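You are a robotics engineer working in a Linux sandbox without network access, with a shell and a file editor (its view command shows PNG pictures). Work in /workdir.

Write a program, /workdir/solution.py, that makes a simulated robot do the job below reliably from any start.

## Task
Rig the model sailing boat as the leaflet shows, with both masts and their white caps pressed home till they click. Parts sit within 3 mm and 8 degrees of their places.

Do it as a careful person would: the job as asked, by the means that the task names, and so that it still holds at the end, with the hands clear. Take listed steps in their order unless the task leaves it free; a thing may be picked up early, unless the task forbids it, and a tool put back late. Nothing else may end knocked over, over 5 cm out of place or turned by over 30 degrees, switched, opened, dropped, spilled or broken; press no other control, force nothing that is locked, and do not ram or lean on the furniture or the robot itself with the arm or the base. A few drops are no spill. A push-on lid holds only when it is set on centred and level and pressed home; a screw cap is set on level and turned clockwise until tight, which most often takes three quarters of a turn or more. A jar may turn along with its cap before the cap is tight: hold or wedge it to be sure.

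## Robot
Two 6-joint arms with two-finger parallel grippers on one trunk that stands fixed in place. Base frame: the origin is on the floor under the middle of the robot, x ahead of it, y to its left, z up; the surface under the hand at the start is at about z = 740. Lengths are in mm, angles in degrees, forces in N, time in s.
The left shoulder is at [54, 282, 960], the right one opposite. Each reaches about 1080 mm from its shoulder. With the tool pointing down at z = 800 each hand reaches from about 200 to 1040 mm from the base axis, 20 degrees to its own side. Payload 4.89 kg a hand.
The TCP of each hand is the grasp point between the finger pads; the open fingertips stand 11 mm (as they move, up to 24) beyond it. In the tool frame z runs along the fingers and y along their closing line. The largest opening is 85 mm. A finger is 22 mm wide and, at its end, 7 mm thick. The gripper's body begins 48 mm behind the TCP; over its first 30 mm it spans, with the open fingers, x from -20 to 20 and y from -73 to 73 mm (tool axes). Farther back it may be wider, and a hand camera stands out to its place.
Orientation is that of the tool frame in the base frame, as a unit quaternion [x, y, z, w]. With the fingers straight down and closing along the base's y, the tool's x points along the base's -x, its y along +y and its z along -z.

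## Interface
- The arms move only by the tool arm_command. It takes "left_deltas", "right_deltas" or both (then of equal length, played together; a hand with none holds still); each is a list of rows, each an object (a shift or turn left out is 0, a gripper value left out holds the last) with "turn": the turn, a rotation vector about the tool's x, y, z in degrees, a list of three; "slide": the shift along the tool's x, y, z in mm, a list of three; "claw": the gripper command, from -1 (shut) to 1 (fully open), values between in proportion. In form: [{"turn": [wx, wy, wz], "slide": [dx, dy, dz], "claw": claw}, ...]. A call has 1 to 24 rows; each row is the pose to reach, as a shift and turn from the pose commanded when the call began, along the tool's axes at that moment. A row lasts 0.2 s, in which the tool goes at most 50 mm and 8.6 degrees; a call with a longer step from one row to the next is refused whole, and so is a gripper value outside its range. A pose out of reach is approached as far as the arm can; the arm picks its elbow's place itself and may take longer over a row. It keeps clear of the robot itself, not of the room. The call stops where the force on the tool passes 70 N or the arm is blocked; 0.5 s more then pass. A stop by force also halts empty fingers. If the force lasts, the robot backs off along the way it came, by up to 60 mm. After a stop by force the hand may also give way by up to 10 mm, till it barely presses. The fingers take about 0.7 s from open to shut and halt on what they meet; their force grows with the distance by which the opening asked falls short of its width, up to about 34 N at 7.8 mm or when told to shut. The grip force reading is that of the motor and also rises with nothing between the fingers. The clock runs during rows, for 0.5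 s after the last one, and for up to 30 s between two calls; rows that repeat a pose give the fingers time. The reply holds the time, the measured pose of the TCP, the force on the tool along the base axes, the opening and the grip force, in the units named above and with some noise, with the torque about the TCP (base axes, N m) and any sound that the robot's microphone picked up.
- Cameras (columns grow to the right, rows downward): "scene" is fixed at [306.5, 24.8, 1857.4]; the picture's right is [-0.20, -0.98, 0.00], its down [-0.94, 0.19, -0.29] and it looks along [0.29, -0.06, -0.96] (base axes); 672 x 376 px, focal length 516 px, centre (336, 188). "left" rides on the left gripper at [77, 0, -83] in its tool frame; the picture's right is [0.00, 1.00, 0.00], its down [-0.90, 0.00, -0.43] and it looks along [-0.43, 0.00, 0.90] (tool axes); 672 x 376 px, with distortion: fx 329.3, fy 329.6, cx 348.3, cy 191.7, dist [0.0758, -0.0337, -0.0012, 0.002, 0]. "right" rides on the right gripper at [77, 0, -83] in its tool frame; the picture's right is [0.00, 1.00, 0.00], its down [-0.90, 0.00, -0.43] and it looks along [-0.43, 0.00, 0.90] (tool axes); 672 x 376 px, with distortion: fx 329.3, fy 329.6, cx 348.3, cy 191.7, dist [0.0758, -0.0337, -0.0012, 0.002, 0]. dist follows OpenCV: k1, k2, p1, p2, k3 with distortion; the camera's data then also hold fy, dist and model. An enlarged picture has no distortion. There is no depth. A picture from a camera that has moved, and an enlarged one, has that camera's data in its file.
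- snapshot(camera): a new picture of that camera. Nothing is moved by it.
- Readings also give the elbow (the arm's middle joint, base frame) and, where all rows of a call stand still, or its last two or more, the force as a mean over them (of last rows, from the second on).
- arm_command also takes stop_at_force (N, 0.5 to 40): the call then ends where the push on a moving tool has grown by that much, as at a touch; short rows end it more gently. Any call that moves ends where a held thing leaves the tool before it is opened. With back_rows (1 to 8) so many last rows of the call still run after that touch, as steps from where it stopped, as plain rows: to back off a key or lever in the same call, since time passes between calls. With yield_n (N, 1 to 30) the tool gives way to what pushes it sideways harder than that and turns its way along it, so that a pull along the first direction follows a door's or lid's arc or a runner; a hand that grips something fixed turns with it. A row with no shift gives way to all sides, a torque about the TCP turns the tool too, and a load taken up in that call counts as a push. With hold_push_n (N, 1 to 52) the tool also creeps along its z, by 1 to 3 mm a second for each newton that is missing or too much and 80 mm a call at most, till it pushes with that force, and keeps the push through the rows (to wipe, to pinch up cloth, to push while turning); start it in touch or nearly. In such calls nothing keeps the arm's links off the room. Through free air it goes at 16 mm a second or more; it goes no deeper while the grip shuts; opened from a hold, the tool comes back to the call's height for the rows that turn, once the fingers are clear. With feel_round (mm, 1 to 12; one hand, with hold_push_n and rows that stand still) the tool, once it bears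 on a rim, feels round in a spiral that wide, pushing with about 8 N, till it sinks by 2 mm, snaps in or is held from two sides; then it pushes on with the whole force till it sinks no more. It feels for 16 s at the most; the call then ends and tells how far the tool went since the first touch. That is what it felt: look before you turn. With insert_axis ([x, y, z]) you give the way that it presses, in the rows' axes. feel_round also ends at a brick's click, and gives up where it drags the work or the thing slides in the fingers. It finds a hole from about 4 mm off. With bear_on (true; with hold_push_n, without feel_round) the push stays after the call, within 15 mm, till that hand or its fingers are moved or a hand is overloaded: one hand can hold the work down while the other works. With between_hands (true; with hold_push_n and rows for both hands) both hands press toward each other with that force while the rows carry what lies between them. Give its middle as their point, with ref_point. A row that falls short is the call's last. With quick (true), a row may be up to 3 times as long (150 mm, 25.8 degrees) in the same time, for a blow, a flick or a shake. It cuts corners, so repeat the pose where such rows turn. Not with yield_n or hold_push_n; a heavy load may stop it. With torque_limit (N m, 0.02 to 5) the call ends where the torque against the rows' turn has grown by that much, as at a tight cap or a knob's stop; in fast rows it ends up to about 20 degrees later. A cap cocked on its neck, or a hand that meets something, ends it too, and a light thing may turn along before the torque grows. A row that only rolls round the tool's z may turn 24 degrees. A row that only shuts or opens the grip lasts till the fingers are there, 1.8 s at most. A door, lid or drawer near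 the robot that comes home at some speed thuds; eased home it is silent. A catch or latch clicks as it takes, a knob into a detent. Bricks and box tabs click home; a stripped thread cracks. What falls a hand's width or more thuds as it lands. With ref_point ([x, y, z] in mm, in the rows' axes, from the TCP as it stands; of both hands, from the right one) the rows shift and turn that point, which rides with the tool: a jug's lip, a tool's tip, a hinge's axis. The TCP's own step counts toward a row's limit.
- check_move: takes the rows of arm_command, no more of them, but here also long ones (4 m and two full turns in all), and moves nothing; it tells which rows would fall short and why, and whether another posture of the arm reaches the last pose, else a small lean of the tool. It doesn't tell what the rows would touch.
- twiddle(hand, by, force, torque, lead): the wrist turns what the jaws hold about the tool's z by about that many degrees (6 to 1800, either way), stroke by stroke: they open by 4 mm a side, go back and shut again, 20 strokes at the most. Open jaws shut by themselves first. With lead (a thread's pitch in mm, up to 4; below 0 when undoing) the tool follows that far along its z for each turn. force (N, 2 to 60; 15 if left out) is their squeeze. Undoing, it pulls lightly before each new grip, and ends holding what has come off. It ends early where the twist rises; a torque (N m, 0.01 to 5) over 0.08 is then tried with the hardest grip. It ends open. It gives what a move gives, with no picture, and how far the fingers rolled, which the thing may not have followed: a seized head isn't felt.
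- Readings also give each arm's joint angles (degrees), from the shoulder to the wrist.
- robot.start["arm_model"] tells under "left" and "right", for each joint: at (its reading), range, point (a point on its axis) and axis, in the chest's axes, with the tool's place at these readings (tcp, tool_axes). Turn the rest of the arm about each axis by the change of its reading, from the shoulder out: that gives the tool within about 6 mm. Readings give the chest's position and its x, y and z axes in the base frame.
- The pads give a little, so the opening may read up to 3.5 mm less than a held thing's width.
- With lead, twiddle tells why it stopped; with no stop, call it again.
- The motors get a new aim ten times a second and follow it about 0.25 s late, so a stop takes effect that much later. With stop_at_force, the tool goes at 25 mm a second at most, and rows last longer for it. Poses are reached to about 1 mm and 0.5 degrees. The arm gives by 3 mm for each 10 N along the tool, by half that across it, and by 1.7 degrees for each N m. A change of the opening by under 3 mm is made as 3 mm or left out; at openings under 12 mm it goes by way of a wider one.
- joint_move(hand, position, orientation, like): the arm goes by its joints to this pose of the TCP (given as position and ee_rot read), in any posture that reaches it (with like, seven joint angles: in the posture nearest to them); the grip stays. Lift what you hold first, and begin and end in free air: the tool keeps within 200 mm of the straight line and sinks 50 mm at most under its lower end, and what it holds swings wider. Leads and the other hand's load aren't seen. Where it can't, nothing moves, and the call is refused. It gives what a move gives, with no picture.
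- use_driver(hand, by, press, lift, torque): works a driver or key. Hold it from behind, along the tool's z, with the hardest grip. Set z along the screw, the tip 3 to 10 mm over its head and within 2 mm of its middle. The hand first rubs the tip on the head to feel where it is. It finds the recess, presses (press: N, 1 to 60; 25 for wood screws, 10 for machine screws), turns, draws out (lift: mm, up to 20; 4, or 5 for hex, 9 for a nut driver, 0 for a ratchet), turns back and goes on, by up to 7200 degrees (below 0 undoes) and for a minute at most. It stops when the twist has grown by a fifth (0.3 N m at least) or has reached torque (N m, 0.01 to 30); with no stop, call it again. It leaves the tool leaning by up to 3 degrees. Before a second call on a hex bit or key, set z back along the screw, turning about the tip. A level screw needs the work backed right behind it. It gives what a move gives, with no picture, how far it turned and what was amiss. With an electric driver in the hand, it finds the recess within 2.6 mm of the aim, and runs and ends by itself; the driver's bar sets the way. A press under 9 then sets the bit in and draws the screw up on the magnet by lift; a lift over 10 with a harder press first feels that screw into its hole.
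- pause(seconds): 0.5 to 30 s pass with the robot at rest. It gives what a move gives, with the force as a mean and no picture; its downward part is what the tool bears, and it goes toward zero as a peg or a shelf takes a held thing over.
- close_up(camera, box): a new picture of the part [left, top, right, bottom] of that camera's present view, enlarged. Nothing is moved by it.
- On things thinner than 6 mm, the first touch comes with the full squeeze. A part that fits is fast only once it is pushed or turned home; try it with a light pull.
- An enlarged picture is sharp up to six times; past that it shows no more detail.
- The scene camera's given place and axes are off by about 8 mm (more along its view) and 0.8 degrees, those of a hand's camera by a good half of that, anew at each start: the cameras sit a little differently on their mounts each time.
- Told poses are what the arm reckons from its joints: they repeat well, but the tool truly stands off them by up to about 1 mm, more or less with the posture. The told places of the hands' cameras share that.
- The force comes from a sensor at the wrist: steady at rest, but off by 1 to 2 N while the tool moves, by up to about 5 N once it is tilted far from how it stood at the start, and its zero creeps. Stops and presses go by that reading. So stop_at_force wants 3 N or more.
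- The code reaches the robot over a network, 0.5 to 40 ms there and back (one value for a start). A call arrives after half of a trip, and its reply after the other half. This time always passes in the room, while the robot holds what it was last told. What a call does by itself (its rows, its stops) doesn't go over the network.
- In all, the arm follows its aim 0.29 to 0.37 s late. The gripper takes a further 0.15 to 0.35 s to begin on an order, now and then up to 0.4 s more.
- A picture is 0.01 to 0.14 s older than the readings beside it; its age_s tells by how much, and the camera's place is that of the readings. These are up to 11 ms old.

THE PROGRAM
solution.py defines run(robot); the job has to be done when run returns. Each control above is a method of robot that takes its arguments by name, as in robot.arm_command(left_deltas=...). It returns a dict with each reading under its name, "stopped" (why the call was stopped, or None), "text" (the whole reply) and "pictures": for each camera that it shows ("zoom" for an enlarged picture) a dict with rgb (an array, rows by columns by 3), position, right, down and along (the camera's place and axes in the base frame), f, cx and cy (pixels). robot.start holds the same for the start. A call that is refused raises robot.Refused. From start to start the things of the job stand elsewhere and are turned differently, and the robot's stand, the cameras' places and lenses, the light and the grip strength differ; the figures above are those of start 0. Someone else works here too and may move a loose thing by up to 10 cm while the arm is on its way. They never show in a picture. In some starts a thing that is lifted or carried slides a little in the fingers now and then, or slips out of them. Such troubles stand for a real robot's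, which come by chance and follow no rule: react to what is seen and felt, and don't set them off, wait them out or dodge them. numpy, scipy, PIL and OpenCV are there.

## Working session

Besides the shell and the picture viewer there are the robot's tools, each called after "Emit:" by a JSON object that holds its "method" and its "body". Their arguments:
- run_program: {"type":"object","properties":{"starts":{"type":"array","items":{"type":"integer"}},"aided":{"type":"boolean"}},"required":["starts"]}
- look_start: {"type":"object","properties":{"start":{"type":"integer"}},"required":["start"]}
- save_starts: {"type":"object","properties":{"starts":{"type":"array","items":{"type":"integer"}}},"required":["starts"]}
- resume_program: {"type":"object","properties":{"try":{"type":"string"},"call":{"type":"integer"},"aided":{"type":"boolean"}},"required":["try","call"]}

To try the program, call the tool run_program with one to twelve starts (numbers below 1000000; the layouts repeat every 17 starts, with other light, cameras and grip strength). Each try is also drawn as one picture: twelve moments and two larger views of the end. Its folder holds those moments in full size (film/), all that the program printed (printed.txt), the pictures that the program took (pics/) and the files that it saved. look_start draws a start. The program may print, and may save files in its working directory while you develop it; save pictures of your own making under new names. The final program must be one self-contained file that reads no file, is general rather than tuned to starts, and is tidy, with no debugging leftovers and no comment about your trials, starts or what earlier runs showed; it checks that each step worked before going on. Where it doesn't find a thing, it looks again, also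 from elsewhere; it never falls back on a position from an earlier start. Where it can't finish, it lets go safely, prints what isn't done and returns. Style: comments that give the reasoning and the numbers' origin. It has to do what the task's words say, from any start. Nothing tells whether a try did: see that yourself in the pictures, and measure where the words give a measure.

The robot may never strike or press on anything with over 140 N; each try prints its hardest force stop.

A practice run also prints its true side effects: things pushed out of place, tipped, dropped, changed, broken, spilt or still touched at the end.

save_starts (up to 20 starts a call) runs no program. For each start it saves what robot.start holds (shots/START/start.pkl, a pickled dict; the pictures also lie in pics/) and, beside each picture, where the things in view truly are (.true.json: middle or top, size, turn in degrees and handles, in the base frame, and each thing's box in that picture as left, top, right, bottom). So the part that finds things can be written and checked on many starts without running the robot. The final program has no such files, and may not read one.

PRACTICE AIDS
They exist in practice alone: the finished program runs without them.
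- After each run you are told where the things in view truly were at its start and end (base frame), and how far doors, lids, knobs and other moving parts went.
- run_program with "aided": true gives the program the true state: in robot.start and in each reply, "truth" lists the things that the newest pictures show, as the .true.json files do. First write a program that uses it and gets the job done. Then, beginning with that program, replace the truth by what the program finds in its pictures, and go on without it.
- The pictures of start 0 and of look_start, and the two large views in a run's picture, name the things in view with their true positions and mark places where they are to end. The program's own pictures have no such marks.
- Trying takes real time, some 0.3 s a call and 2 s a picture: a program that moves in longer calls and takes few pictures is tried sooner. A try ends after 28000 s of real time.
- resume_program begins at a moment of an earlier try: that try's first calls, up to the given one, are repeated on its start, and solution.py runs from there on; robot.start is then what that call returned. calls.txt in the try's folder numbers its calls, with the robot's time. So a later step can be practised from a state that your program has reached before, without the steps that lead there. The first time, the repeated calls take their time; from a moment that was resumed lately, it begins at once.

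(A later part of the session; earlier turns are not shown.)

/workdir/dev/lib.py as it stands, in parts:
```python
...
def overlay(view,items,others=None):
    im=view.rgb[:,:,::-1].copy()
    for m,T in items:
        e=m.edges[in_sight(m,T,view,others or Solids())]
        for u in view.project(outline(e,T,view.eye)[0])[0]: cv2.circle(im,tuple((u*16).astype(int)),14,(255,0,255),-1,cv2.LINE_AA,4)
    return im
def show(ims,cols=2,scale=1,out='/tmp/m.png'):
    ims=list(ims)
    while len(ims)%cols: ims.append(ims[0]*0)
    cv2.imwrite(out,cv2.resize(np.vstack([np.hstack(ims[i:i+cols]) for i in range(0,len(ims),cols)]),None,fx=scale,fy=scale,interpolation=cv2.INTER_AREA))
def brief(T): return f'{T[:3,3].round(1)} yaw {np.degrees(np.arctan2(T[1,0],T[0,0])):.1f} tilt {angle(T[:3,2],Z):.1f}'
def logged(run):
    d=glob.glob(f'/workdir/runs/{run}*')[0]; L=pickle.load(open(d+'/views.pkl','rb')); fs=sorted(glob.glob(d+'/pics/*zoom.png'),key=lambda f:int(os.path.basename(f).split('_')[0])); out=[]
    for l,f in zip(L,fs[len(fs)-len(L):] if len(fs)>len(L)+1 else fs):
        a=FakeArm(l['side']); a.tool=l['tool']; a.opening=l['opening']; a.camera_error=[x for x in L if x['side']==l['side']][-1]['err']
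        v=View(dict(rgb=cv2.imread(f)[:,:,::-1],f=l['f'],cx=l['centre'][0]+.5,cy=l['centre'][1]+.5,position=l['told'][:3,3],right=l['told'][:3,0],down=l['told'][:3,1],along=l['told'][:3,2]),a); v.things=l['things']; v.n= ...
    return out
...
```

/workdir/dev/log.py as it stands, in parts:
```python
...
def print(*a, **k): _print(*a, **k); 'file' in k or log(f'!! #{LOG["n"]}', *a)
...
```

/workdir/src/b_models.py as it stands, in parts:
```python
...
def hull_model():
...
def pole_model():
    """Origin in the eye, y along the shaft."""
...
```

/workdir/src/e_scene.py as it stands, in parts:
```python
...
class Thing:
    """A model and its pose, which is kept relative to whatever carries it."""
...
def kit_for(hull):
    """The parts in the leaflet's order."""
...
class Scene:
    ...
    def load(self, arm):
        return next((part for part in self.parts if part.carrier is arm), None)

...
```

```bash
cd /workdir; grep -v "cand" runs/019_start17/log.txt | cut -c1-190 | awk '/pole 6 done/{f=1} f' | head -75
```

```text
== pole 6 done=True call 348 t=781
 plan steering oar cost 0 0s right pt [ 0.  0. 24.] w16 c0 tilt 3  right pt [ 0.  0. 24.] w16 c0 tilt 0
 picked steering oar #354 o16.0
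  line v123 #358 sup 0.72/0.87 miss [ 0.3  1.7 53. ] hand [-0.3 -0.5 -0.6 -0.2 -0.4  0.2]
  line v124 #360 sup 0.76/0.87 miss [-0.2 -1.1 39. ] hand [-0.5 -0.4 -0.8 -0.4 -0.4  0.1]
  line v125 #362 sup 0.75/0.84 miss [ 0.5  0.3 32. ] hand [-0.2 -0.2 -0.4 -0.2 -0.3  0.3]
  down [-0.6  0.  -1.2  0.3  0.1 -0.3]
  inspect steering oar v126 0.80/221 [ 0.   0.4  0.8  0.5 -5.2  0.1] True False
== steering oar done=True call 366 t=820
 plan mainsail cost 45 7s right pt [0.  0.  5.5] w15 c0 tilt 3 stage [ 500.8 -115.  1098.3] yaw 9.2 tilt 44.4 left pt [  0.   0. 152.] w12 c0 tilt 0
 picked mainsail #372 o14.8
  held v129 True 0.79 hand [ 2.5  1.4  3.  -0.3  0.8 -0.3]
 picked mainsail #380 o12.1
  line v130 #386 sup 0.71/0.86 miss [-4.3 -0.1 52.1] hand [ 0.4 -0.7  0.3  0.4  0.1 -0.9]
  line v131 #388 sup 0.75/0.88 miss [-0.1 -0.2 39.9] hand [ 0.6 -0.6  0.4  0.3 -0.1 -0.9]
  line v132 #390 sup 0.78/0.88 miss [ 0.5 -0.3 31.7] hand [ 0.7 -0.5  0.4  0.3 -0.1 -1. ]
   #391  [578.1, -76.4, 1001.5] F[-0.2, 0.1, 1.5] o12.1 F by as much as was asked; the commanded pose now 
  down [ 0.5  0.9  2.6  0.1 -0.1 -0.1]
   #393  [578.1, -76.6, 1000.2] F[-1.0, 0.2, 10.6] o12.1 
   #394  [578.6, -76.9, 1000.1] F[-0.8, 0.4, 16.1] o12.1 
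   #395  [577.8, -77.2, 999.2] F[-1.5, 0.6, 24.1] o12.1 
   #396  [578.3, -76.5, 992.4] F[-1.3, -0.1, 21.4] o12.1 
   #397  [577.5, -76.5, 992.6] F[0.2, -0.3, 10.5] o12.1 
  inspect mainsail v133 0.46/441 [-0.2  0.2  1.8 -0.3  2.8  0.1] True False
   #409  [582.7, -82.5, 1032.8] F[0.2, 0.5, 1.5] o0.0 F by as much as was asked; the commanded pose now 
   #411  [582.8, -82.6, 1031.9] F[0.1, -0.4, 9.5] o0.0 
   #412  [582.4, -82.6, 1031.0] F[-0.1, -0.3, 18.0] o0.0 
   #413  [583.2, -83.3, 1030.9] F[0.0, 0.1, 25.2] o0.0 
   #414  [583.3, -83.3, 1030.8] F[0.3, -0.3, 32.9] o0.0 
   #415  [583.5, -83.7, 1030.6] F[0.2, -0.5, 42.6] o0.0 
   #416  [583.3, -84.0, 1030.5] F[0.3, -0.7, 50.1] o0.0 
   #417  [584.4, -83.6, 1030.3] F[0.4, -0.8, 53.4] o0.0 
   #418  [583.2, -82.9, 1031.0] F[-0.2, -0.5, 25.5] o0.0 
   #419  [582.9, -82.5, 1031.1] F[0.0, -0.3, 12.5] o0.0 
   #420  [583.0, -82.7, 1031.4] F[0.0, -0.1, 6.8] o0.0 
  inspect mainsail v136 0.74/466 [-0.7  0.   1.5 -0.5  2.9 -0. ] True False
   #430  [583.1, -82.1, 1032.6] F[0.1, 0.1, 1.4] o0.0 F by as much as was asked; the commanded pose now 
   #432  [583.3, -82.3, 1031.1] F[0.4, 0.2, 11.0] o0.0 
   #433  [583.8, -82.8, 1031.0] F[0.2, -0.2, 17.7] o0.0 
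   #434  [583.7, -82.3, 1030.9] F[0.2, 0.2, 25.8] o0.0 
   #435  [583.8, -83.1, 1030.7] F[0.0, -0.3, 33.5] o0.0 
   #436  [584.4, -83.3, 1030.5] F[0.4, -0.7, 42.7] o0.0 
   #437  [584.2, -83.5, 1030.4] F[0.6, -0.9, 50.1] o0.0 
   #438  [585.2, -84.6, 1030.6] F[0.7, -0.9, 53.8] o0.0 
   #439  [584.4, -83.7, 1030.7] F[0.3, -0.2, 24.3] o0.0 
   #440  [584.1, -82.8, 1031.0] F[0.4, -0.1, 12.7] o0.0 
   #441  [584.2, -83.0, 1031.3] F[0.4, -0.1, 6.9] o0.0 
  inspect mainsail v139 0.78/468 [-0.5  0.3  1.6 -0.4  2.9 -0.1] True False
   #452  [582.8, -81.9, 1032.7] F[0.1, 0.4, 1.7] o0.0 F by as much as was asked; the commanded pose now 
   #454  [583.4, -82.6, 1031.3] F[0.0, 0.3, 10.1] o0.0 
   #455  [582.9, -82.9, 1031.1] F[0.2, 0.1, 17.6] o0.0 
   #456  [583.2, -83.0, 1031.0] F[-0.4, 0.0, 25.5] o0.0 
   #457  [583.4, -83.0, 1030.9] F[0.2, -0.2, 32.3] o0.0 
   #458  [583.7, -83.4, 1030.8] F[0.3, -0.5, 42.3] o0.0 
   #459  [583.3, -83.9, 1030.6] F[0.1, -0.9, 49.7] o0.0 
   #460  [584.2, -84.9, 1030.7] F[0.2, -1.0, 53.2] o0.0 
   #461  [583.7, -83.9, 1030.7] F[0.2, -0.2, 25.6] o0.0 
   #462  [583.0, -82.9, 1031.0] F[0.0, 0.1, 12.0] o0.0 
   #463  [582.6, -83.1, 1031.3] F[-0.1, 0.0, 6.2] o0.0 
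  inspect mainsail v142 0.55/415 [-0.4 -1.7 -1.  -1.   2.8 -0.2] True False
   #477  [582.5, -82.3, 1032.7] F[-0.1, 0.2, 1.7] o0.0 F by as much as was asked; the commanded pose now 
   #479  [583.2, -83.0, 1031.6] F[-0.1, 0.1, 9.7] o0.0 
   #480  [582.9, -82.8, 1031.0] F[-0.2, -0.6, 17.6] o0.0 
   #481  [583.2, -83.2, 1030.9] F[0.1, -0.3, 25.1] o0.0 
   #482  [582.6, -83.2, 1031.0] F[0.3, -0.3, 12.5] o0.0 
   #483  [583.1, -82.7, 1031.3] F[-0.2, 0.0, 6.9] o0.0 
  inspect mainsail v145 0.42/297 [ 2.5 -0.7 -1.6 -0.5  1.8 -0.3] False False
   #494  [581.7, -82.2, 1032.6] F[0.0, 0.2, 1.7] o0.0 F by as much as was asked; the commanded pose now 
   #496  [582.2, -82.7, 1031.4] F[0.0, 0.5, 9.3] o0.0 
   #497  [582.3, -82.5, 1031.2] F[0.1, 0.0, 18.1] o0.0 
   #498  [582.0, -82.7, 1031.4] F[0.1, 0.2, 8.9] o0.0 
!! #642 mainsail: the mainsail was not found
== mainsail done=False call 642 t=1303
 plan foresail cost 0 0s right pt [  0.    0.  122.5] w12 c0 tilt 2  right pt [  0.    0.  122.5] w12 c0 tilt 0
 picked foresail #647 o12.1
```

```bash
cd /workdir; grep -v "cand\|line v" runs/019_start19/log.txt | cut -c1-170 | awk '/pole 1 done/{f=1} /pole 6 done/{f=0} !f' | head -62
```

```text
== stock call 72 t=162
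 plan name board cost 8 1s right pt [49.  0. 14.] w6 c0 tilt 0  right pt [49.  0. 14.] w6 c0 tilt 6
 picked name board #77 o5.9
   #85  [560.4, 18.1, 819.8] F[0.4, 1.2, 0.8] o5.9 F by as much as was asked; the commanded pose now 
   #86 feel [560.2, 18.4, 810.7] F[0.3, -0.1, 1.2] o5.9 it sank and bears again, or is held from two sides
  down [-1.1 -0.5 -1.6  0.2  1.7 -0.1]
  inspect name board v42 0.68/123 [-0.5  1.4  0.3  1.8 -0.6  0.1] True False
== name board done=True call 89 t=197
 plan aft keg cost 1 1s left pt [0. 0. 7.] w22 c0 tilt 0  left pt [0. 0. 7.] w22 c0 tilt 1
 picked aft keg #96 o21.8
   #104  [627.8, 234.3, 844.4] F[-0.5, -0.4, 0.7] o21.8 F by as much as was asked; the commanded pose now 
  down [-0.1 -0.1  1.   0.  -0.   0.1]
  inspect aft keg v47 0.82/199 [-0.2 -0.2  1.4  0.4 -1.  -0. ] True False
== aft keg done=True call 107 t=233
 plan forward keg cost 0 0s right pt [0. 0. 7.] w22 c0 tilt 0  right pt [0. 0. 7.] w22 c0 tilt 0
 picked forward keg #113 o22.2
   #121  [635.3, -39.3, 844.4] F[-0.4, 0.8, 1.0] o22.2 F by as much as was asked; the commanded pose now 
  down [-0.3  0.1  1.2 -0.3  0.2  0. ]
  inspect forward keg v52 0.86/197 [-0.2 -0.   1.3  0.3 -0.4  0.1] True False
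== forward keg done=True call 124 t=263
 plan orange thwart cost 3 0s left pt [0. 0. 0.] w77 c3 tilt 0  left pt [0. 0. 0.] w77 c3 tilt 0
 picked orange thwart #130 o76.8
   #138  [626.4, 272.9, 837.7] F[-0.2, 0.1, 1.0] o76.8 F by as much as was asked; the commanded pose now 
  down [ 0.4 -0.2 -0.5  0.  -0.3  0.3]
  inspect orange thwart v57 0.86/156 [ 0.5 -0.2 -0.   0.3  0.1  0.2] True False
== orange thwart done=True call 141 t=297
 plan green thwart cost 8 1s left pt [ 0. 20.  0.] w26 c3 tilt 0  left pt [ 0. 20.  0.] w26 c3 tilt 0
 picked green thwart #146 o26.1
   #154  [614.1, 3.4, 849.9] F[0.0, 0.2, 1.0] o26.1 F by as much as was asked; the commanded pose now 
  down [ 0.4 -0.   0.  -0.1 -0.2  0.3]
  inspect green thwart v62 0.87/187 [0.3 0.9 0.8 0.2 0.1 0.4] True False
== green thwart done=True call 157 t=326
 plan yellow thwart cost 3 0s left pt [0. 0. 0.] w70 c3 tilt 0  left pt [0. 0. 0.] w70 c3 tilt 0
 picked yellow thwart #162 o69.4
  down [-0.9  0.2 -1.1 -0.   0.3 -0. ]
  inspect yellow thwart v67 0.88/147 [-0.  -0.4 -0.3  0.3 -0.3 -0.7] True False
== yellow thwart done=True call 173 t=357
 plan pole 1 cost 10 1s left pt [  0. 110.   0.] w11 c8 tilt 0  left pt [  0. 110.   0.] w11 c8 tilt 0
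 picked pole 1 #178 o10.9
   #186  [699.3, 41.1, 851.6] F[-0.9, -0.3, 0.4] o11.3 F by as much as was asked; the commanded pose now 
  down [-0.4 -0.5  0.5 -0.2 -0.  -0. ]
  inspect pole 1 v72 0.79/91 [ 0.1 -0.5 -1.3  1.2 -0.  -0.1] True False
== pole 6 done=True call 269 t=534
 plan steering oar cost 3 0s left pt [ 0.  0. 24.] w16 c0 tilt 16  left pt [ 0.  0. 24.] w16 c0 tilt 15
 picked steering oar #274 o16.0
   #283  [626.8, 270.9, 897.8] F[-0.3, -0.6, 1.2] o16.0 F by as much as was asked; the commanded pose now 
   #284 feel [624.6, 276.1, 877.4] F[-0.7, -0.2, 2.0] o16.0 it sank and bears again, or is held from two sides
   #285 feel [622.9, 279.8, 875.5] F[-1.1, 0.1, 1.7] o16.0 it sank and bears again, or is held from two sides
   #292  [625.7, 270.1, 897.5] F[-0.1, -0.1, 1.0] o16.0 F by as much as was asked; the commanded pose now 
   #293 feel [624.8, 275.8, 877.0] F[-0.2, -0.2, 1.4] o16.0 it sank and bears again, or is held from two sides
   #294 feel [624.9, 278.6, 874.1] F[-0.5, -1.1, 0.5] o16.0 it sank and bears again, or is held from two sides
   #301  [625.8, 271.9, 896.2] F[-0.4, 0.4, 1.1] o16.0 F by as much as was asked; the commanded pose now 
   #302 feel [625.2, 276.2, 876.9] F[-0.7, -0.1, 1.6] o16.0 it sank and bears again, or is held from two sides
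   #303 feel [624.4, 279.8, 874.1] F[-1.7, 1.3, 1.7] o16.0 it sank and bears again, or is held from two sides
!! #304 steering oar: the steering oar does not go into its place
  hull [631.1  72.3 740. ] yaw -88.0 tilt 0.1
  inspect orange thwart v111 0.76/319 [ 0.  -0.8  3.2 -0.9 10.8  0.1] False False
== steering oar done=False call 319 t=669
 plan mainsail cost 66 5s right pt [0.  0.  5.5] w15 c30 tilt 3 stage [ 554.2   17.8 1036.2] yaw 21.7 tilt 51.0 left pt [  0.   0. 152.] w12 c0 tilt 0
 picked mainsail #331 o14.8
  held v116 True 0.72 hand [ 0.6 -0.9 -0.3  0.   0.2  0.1]
   #337  [477.9, 154.2, 1164.0] F[-9.0, 14.2, 13.4] o16.0 
```

```bash
cd /workdir/dev; export OMP_NUM_THREADS=1; cat > v.py <<'E'
from lib import *
# usage: v.py run n1,n2,.. [names to overlay]
V=logged(sys.argv[1]); sc=None
names=sys.argv[3].split(',') if len(sys.argv)>3 and sys.argv[3] else []
class H: pass
h=Thing('hull',hull_model()); M={p.name:p.model for p in kit_for(h)} if names else {}; M['hull']=h.model
ims=[]
for n in map(int,sys.argv[2].split(',')):
    v=V[n]; im=overlay(v,[(M[k],v.things[k]) for k in names if k in v.things]); cv2.putText(im,str(n),(5,25),0,.8,(0,0,255),2); ims.append(im)
show(ims,2 if len(ims)<=6 else 3,float(sys.argv[4]) if len(sys.argv)>4 else (1 if len(ims)<=4 else .75))
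E
sed -i 's/def logged(run):/def logged(run):\n    run=run.replace("s","_start")/' lib.py; sed -i "s#d=glob.glob(f'/workdir/runs/{run}\*')\[0\]#d=sorted(glob.glob(f'/workdir/runs/{run}*'),key=len)[0]#" lib.py; python3 v.py 019s17 44,132,133,135; python3 -c "
import json,glob
for f in glob.glob('/workdir/start0/pics/*scene*true.json')+glob.glob('/workdir/shots/0/pics/*scene*true.json'):
    d=json.load(open(f)); print(d.keys()); print([t for t in d['things'] if 'board' in t['name']]); print({k:v for k,v in d.items() if k!='things'})
" | cut -c1-900
```

```text
dict_keys(['time_s', 'things'])
[{'name': 'name board', 'centre': [765.0, -165.0, 764.0], 'size': [110.0, 6.0, 32.0], 'yaw': -90.0, 'tilt': 0, 'foot_top_z': [748.0, 780.0], 'box': [362, 116, 410, 132]}]
{'time_s': 0.0}
```

View /tmp/m.png

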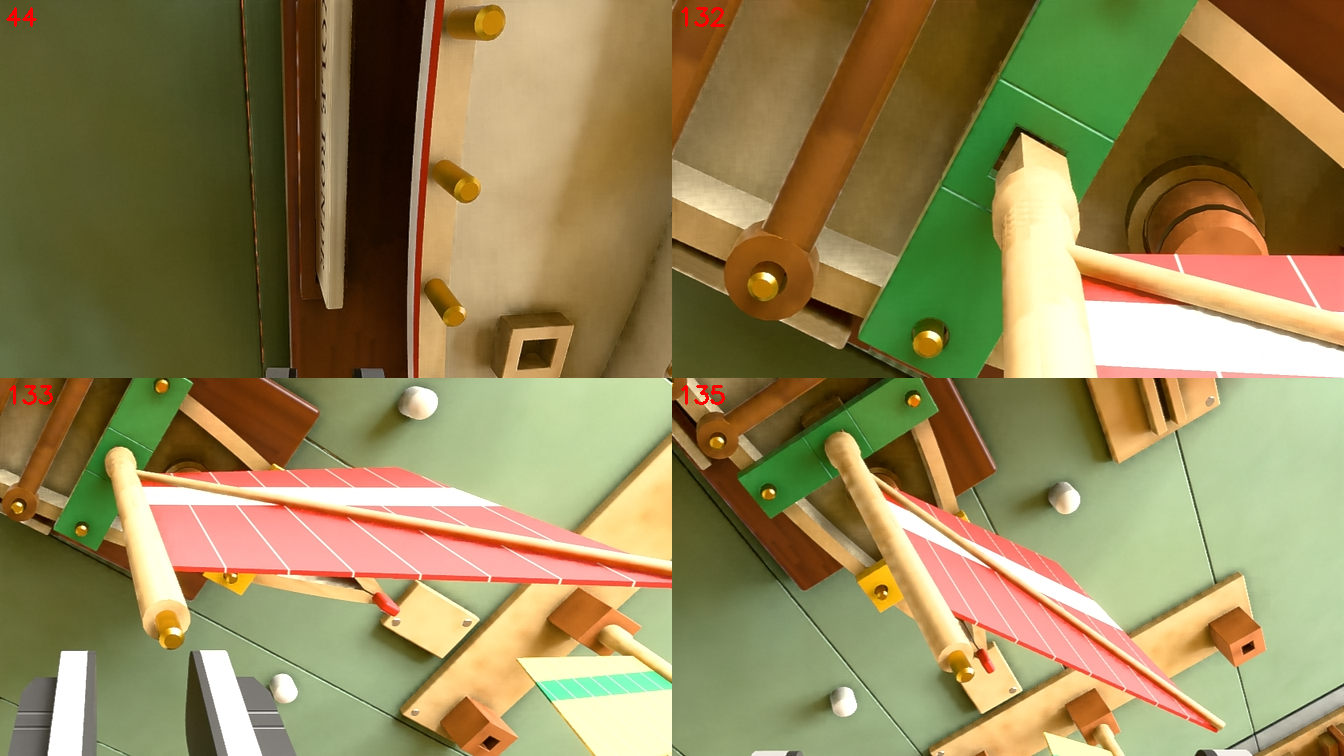

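```bash
cd /workdir; export OMP_NUM_THREADS=1; grep -v "cand" runs/019_start19/log.txt | cut -c1-170 | awk '/pole 6 done/{f=1} f' | grep -v "#28[45]\|#29[34]\|#30[23]" | head -42 | tail -41; cd dev; python3 v.py 019s19 99,101,102,103 "steering oar,orange thwart"
```

```text
 plan steering oar cost 3 0s left pt [ 0.  0. 24.] w16 c0 tilt 16  left pt [ 0.  0. 24.] w16 c0 tilt 15
 picked steering oar #274 o16.0
  line v99 #278 sup 0.76/0.79 miss [ 1.6  0.1 51.3] hand [ 0.1 -0.3  1.4  0.1 -0.6  0.5]
  line v100 #280 sup 0.77/0.85 miss [ 0.1  0.6 38.9] hand [ 0.9 -0.4  1.2  0.4 -1.7  0.5]
  line v101 #282 sup 0.78/0.83 miss [-0.2 -0.2 31.7] hand [ 0.8 -0.3  1.2  0.2 -2.3  0.6]
   #283  [626.8, 270.9, 897.8] F[-0.3, -0.6, 1.2] o16.0 F by as much as was asked; the commanded pose now 
  line v102 #287 sup 0.75/0.82 miss [ 0.2  2.  57.5] hand [ 0.7 -0.3  1.2  0.2  0.4  0.4]
  line v103 #289 sup 0.73/0.84 miss [ 0.1 -0.  38.9] hand [ 0.5 -0.3  1.2  0.4  0.2  0.4]
  line v104 #291 sup 0.75/0.86 miss [ 0.1 -0.1 31.9] hand [ 0.4 -0.6  1.   0.7 -0.   0.4]
   #292  [625.7, 270.1, 897.5] F[-0.1, -0.1, 1.0] o16.0 F by as much as was asked; the commanded pose now 
  line v105 #296 sup 0.77/0.80 miss [ 1.1  1.2 56.4] hand [ 0.8 -0.5 -0.   1.4  2.6 -0. ]
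  line v106 #298 sup 0.74/0.85 miss [ 0.3  0.2 39.1] hand [ 0.8 -0.4 -0.1  1.8  2.4 -0.1]
  line v107 #300 sup 0.75/0.84 miss [ 0.3 -0.4 32.7] hand [ 1.3 -0.5 -0.3  1.7  2.1 -0.1]
   #301  [625.8, 271.9, 896.2] F[-0.4, 0.4, 1.1] o16.0 F by as much as was asked; the commanded pose now 
!! #304 steering oar: the steering oar does not go into its place
  hull [631.1  72.3 740. ] yaw -88.0 tilt 0.1
  inspect orange thwart v111 0.76/319 [ 0.  -0.8  3.2 -0.9 10.8  0.1] False False
== steering oar done=False call 319 t=669
 plan mainsail cost 66 5s right pt [0.  0.  5.5] w15 c30 tilt 3 stage [ 554.2   17.8 1036.2] yaw 21.7 tilt 51.0 left pt [  0.   0. 152.] w12 c0 tilt 0
 picked mainsail #331 o14.8
  held v116 True 0.72 hand [ 0.6 -0.9 -0.3  0.   0.2  0.1]
   #337  [477.9, 154.2, 1164.0] F[-9.0, 14.2, 13.4] o16.0 
   #338  [479.4, 151.1, 1161.0] F[-11.6, 18.7, 17.6] o16.0 
   #339  [484.2, 142.2, 1150.8] F[-0.1, -0.4, -0.7] o16.0 F by as much as was asked; the commanded pose now 
!! #339 mainsail: the fingers met something on their way to the mainsail
   #343  [556.1, 2.7, 1080.2] F[-0.9, -0.9, -1.3] o14.8 F by as much as was asked; the commanded pose now 
!! #345 mainsail: no viewpoint
!! #348 mainsail: no viewpoint
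!! #351 mainsail: no viewpoint
!! #354 mainsail: no viewpoint
!! #357 mainsail: no viewpoint
== mainsail done=False call 357 t=739
   #364  [364.2, 271.6, 768.3] F[-0.5, -0.3, -0.2] o14.8 F by as much as was asked; the commanded pose now 
 plan foresail cost 0 0s right pt [  0.    0.  122.5] w12 c0 tilt 3  right pt [  0.    0.  122.5] w12 c0 tilt 0
 picked foresail #371 o12.1
  line v119 #375 sup 0.79/0.86 miss [-0.1 -2.1 52.1] hand [ 0.8 -0.  -0.6  0.4 -0.7 -0.2]
  line v120 #377 sup 0.80/0.88 miss [-0.2 -0.5 39.2] hand [ 0.8  0.2 -0.6  0.2 -0.6 -0.2]
  line v121 #379 sup 0.80/0.89 miss [ 0.4  0.5 31.5] hand [ 0.8  0.1 -0.6  0.2 -0.5 -0.4]
   #380  [638.1, -79.1, 968.3] F[0.0, -0.1, 1.0] o12.1 F by as much as was asked; the commanded pose now 
  down [-0.3  0.2  0.3  0.1  0.1  0.1]
   #382  [638.2, -78.9, 968.1] F[-1.1, -0.7, 10.6] o12.1 
```

View /tmp/m.png

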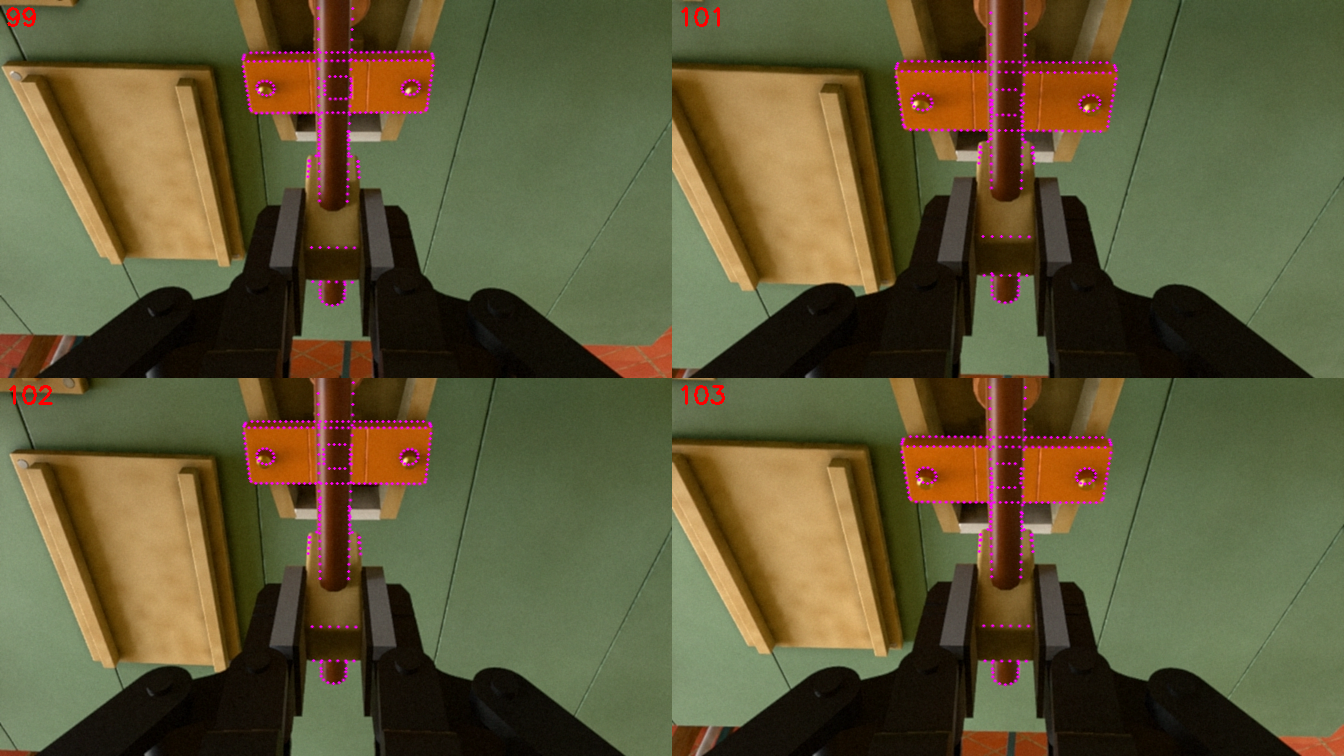

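```bash
cd /workdir; grep -A4 "picked pole [3456]" runs/019_start17/log.txt | grep -v "^--" | cut -c1-150 | grep -v "picked" | head -24;  grep -A5 "picked name" runs/019_start1[79]/log.txt | cut -c25-170
```

```text
  line v92 #251 sup 0.70/0.78 miss [ 0.1  1.8 41.6] [ 0.1 -0.9 41.5] hand [-0.4  0.5  0.1 -0.9  0.2  1.6]
  line v93 #253 sup 0.68/0.79 miss [ 0.2  0.6 27.1] [ 0.2  0.3 26.5] hand [-0.2  0.4  0.4 -0.9  0.5  1.6]
  line v94 #255 sup 0.68/0.79 miss [-0.5 -0.  20.1] [-0.5  0.4 20. ] hand [-0.4  0.2  0.4 -0.8  0.5  1.7]
   #256  [590.0, 19.7, 857.9] F[0.8, -0.9, 0.2] o10.8 F by as much as was asked; the commanded pose now 
!! #273 pole 3: the hull is not where it was
  hull [575.2 -10.3 740.4] yaw -88.4 tilt 0.4
 plan pole 3 cost 0 0s right pt [ 0. 55.  0.] w11 c1 tilt 0  right pt [ 0. 55.  0.] w11 c1 tilt 0
  line v103 #289 sup 0.82/0.74 miss [ 0.   2.2 41. ] [ 0.   1.7 41.5] hand [ 0.4  0.1 -0.2  0.  -0.1  0.3]
  line v108 #306 sup 0.67/0.78 miss [ 0.6 -0.4 40.5] [ 0.6 -3.  40.6] hand [ 0.3  0.6  0.1 -0.5 -0.   1.7]
  line v109 #308 sup 0.66/0.78 miss [ 0.3  0.1 27.4] [ 0.2  0.2 27.6] hand [ 0.4  0.4  0.1 -0.6 -0.2  1.7]
  line v110 #310 sup 0.70/0.79 miss [-0.  -0.  20.1] [-0.   0.1 19.6] hand [ 0.6  0.4  0.2 -0.6  0.   1.7]
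   #311  [583.0, 55.1, 858.9] F[0.6, -1.1, 1.7] o11.2 F by as much as was asked; the commanded pose now 
  line v113 #323 sup 0.70/0.78 miss [ 0.9  1.3 42.4] [ 0.9 -0.3 42.5] hand [ 0.   0.9 -0.2 -0.3 -0.1  1.1]
  line v114 #325 sup 0.69/0.75 miss [ 0.9  0.5 27.5] [ 0.9  0.2 26.9] hand [-0.1  0.9 -0.1 -0.6  0.2  1.3]
  line v115 #327 sup 0.72/0.79 miss [-1.  -0.2 19.7] [-1.  -0.3 19.8] hand [ 0.1  0.9 -0.1 -0.6  0.1  1.2]
   #328  [584.1, 87.1, 850.8] F[0.7, -0.5, 1.4] o10.8 F by as much as was asked; the commanded pose now 
  line v118 #339 sup 0.69/0.74 miss [-0.7  2.2 42.3] [-0.6 -0.3 42.2] hand [-0.1  0.5 -0.3 -0.9 -0.2  1.6]
  line v119 #341 sup 0.69/0.74 miss [ 0.   0.5 26.8] [ 0.   0.4 26.6] hand [-0.3  0.2 -0.1 -0.9 -0.1  1.5]
  line v120 #343 sup 0.72/0.77 miss [ 0.2 -0.5 20. ] [ 0.2 -0.7 20.1] hand [-0.3  0.4 -0.2 -0.9  0.   1.6]
   #344  [584.7, 119.4, 858.8] F[0.8, -0.5, 0.6] o10.8 F by as much as was asked; the commanded pose now 
: picked name board #81 o5.9
-  line v41 #84 sup 0.89/0.85 miss [-1.1  6.2 41.7] [-0.2  6.6 32.3] hand [ 0.9 -0.1 -0.9  1.1  4.4  0.1]
-  line v42 #86 sup 0.91/0.85 miss [ 1.  -0.9 15.5] [ 0.8 -0.9 17.6] hand [ 0.5 -0.1 -1.   1.2  3.7  0.1]
-  line v43 #88 sup 0.91/0.80 miss [ 0.  -0.2 10.2] [-0.1 -0.2 11.3] hand [ 0.7  0.1 -0.8  1.1  3.3  0.1]
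-   #89  [507.4, -63.4, 820.7] F[-0.5, 0.8, 1.0] o5.9 F by as much as was asked; the commanded pose now 
-   #90 feel [507.2, -63.0, 811.7] F[-0.2, 0.6, 1.3] o5.9 it sank and bears again, or is held from two sides

: picked name board #77 o5.9
-  line v39 #80 sup 0.87/0.84 miss [-0.9  3.1 45.6] [-0.1  3.7 34.1] hand [ 0.6 -0.2 -0.3  1.3  5.9  0.1]
-  line v40 #82 sup 0.89/0.81 miss [ 1.5 -0.7 14.8] [ 1.  -0.7 17.3] hand [ 0.1 -0.4 -0.4  1.1  4.6  0.1]
-  line v41 #84 sup 0.89/0.81 miss [-0.2 -0.2  9.7] [-0.3 -0.2 11.4] hand [ 0.4 -0.6 -0.1  1.2  3.8  0.2]
-   #85  [560.4, 18.1, 819.8] F[0.4, 1.2, 0.8] o5.9 F by as much as was asked; the commanded pose now 
-   #86 feel [560.2, 18.4, 810.7] F[0.3, -0.1, 1.2] o5.9 it sank and bears again, or is held from two sides
```

```bash
cd /workdir/dev; export OMP_NUM_THREADS=1; cat > t15.py <<'E'
from lib import *
V=logged('019s17'); m=pole_model(); h=hull_model()
ims=[overlay(V[n],[(m,V[n].things['pole 3']),(h,V[n].things['hull'])]) for n in (94,105)]
show([cv2.resize(im[:,170:506],None,fx=2,fy=2) for im in ims],2,1)
E
python3 t15.py
```

```text
(no output)
```

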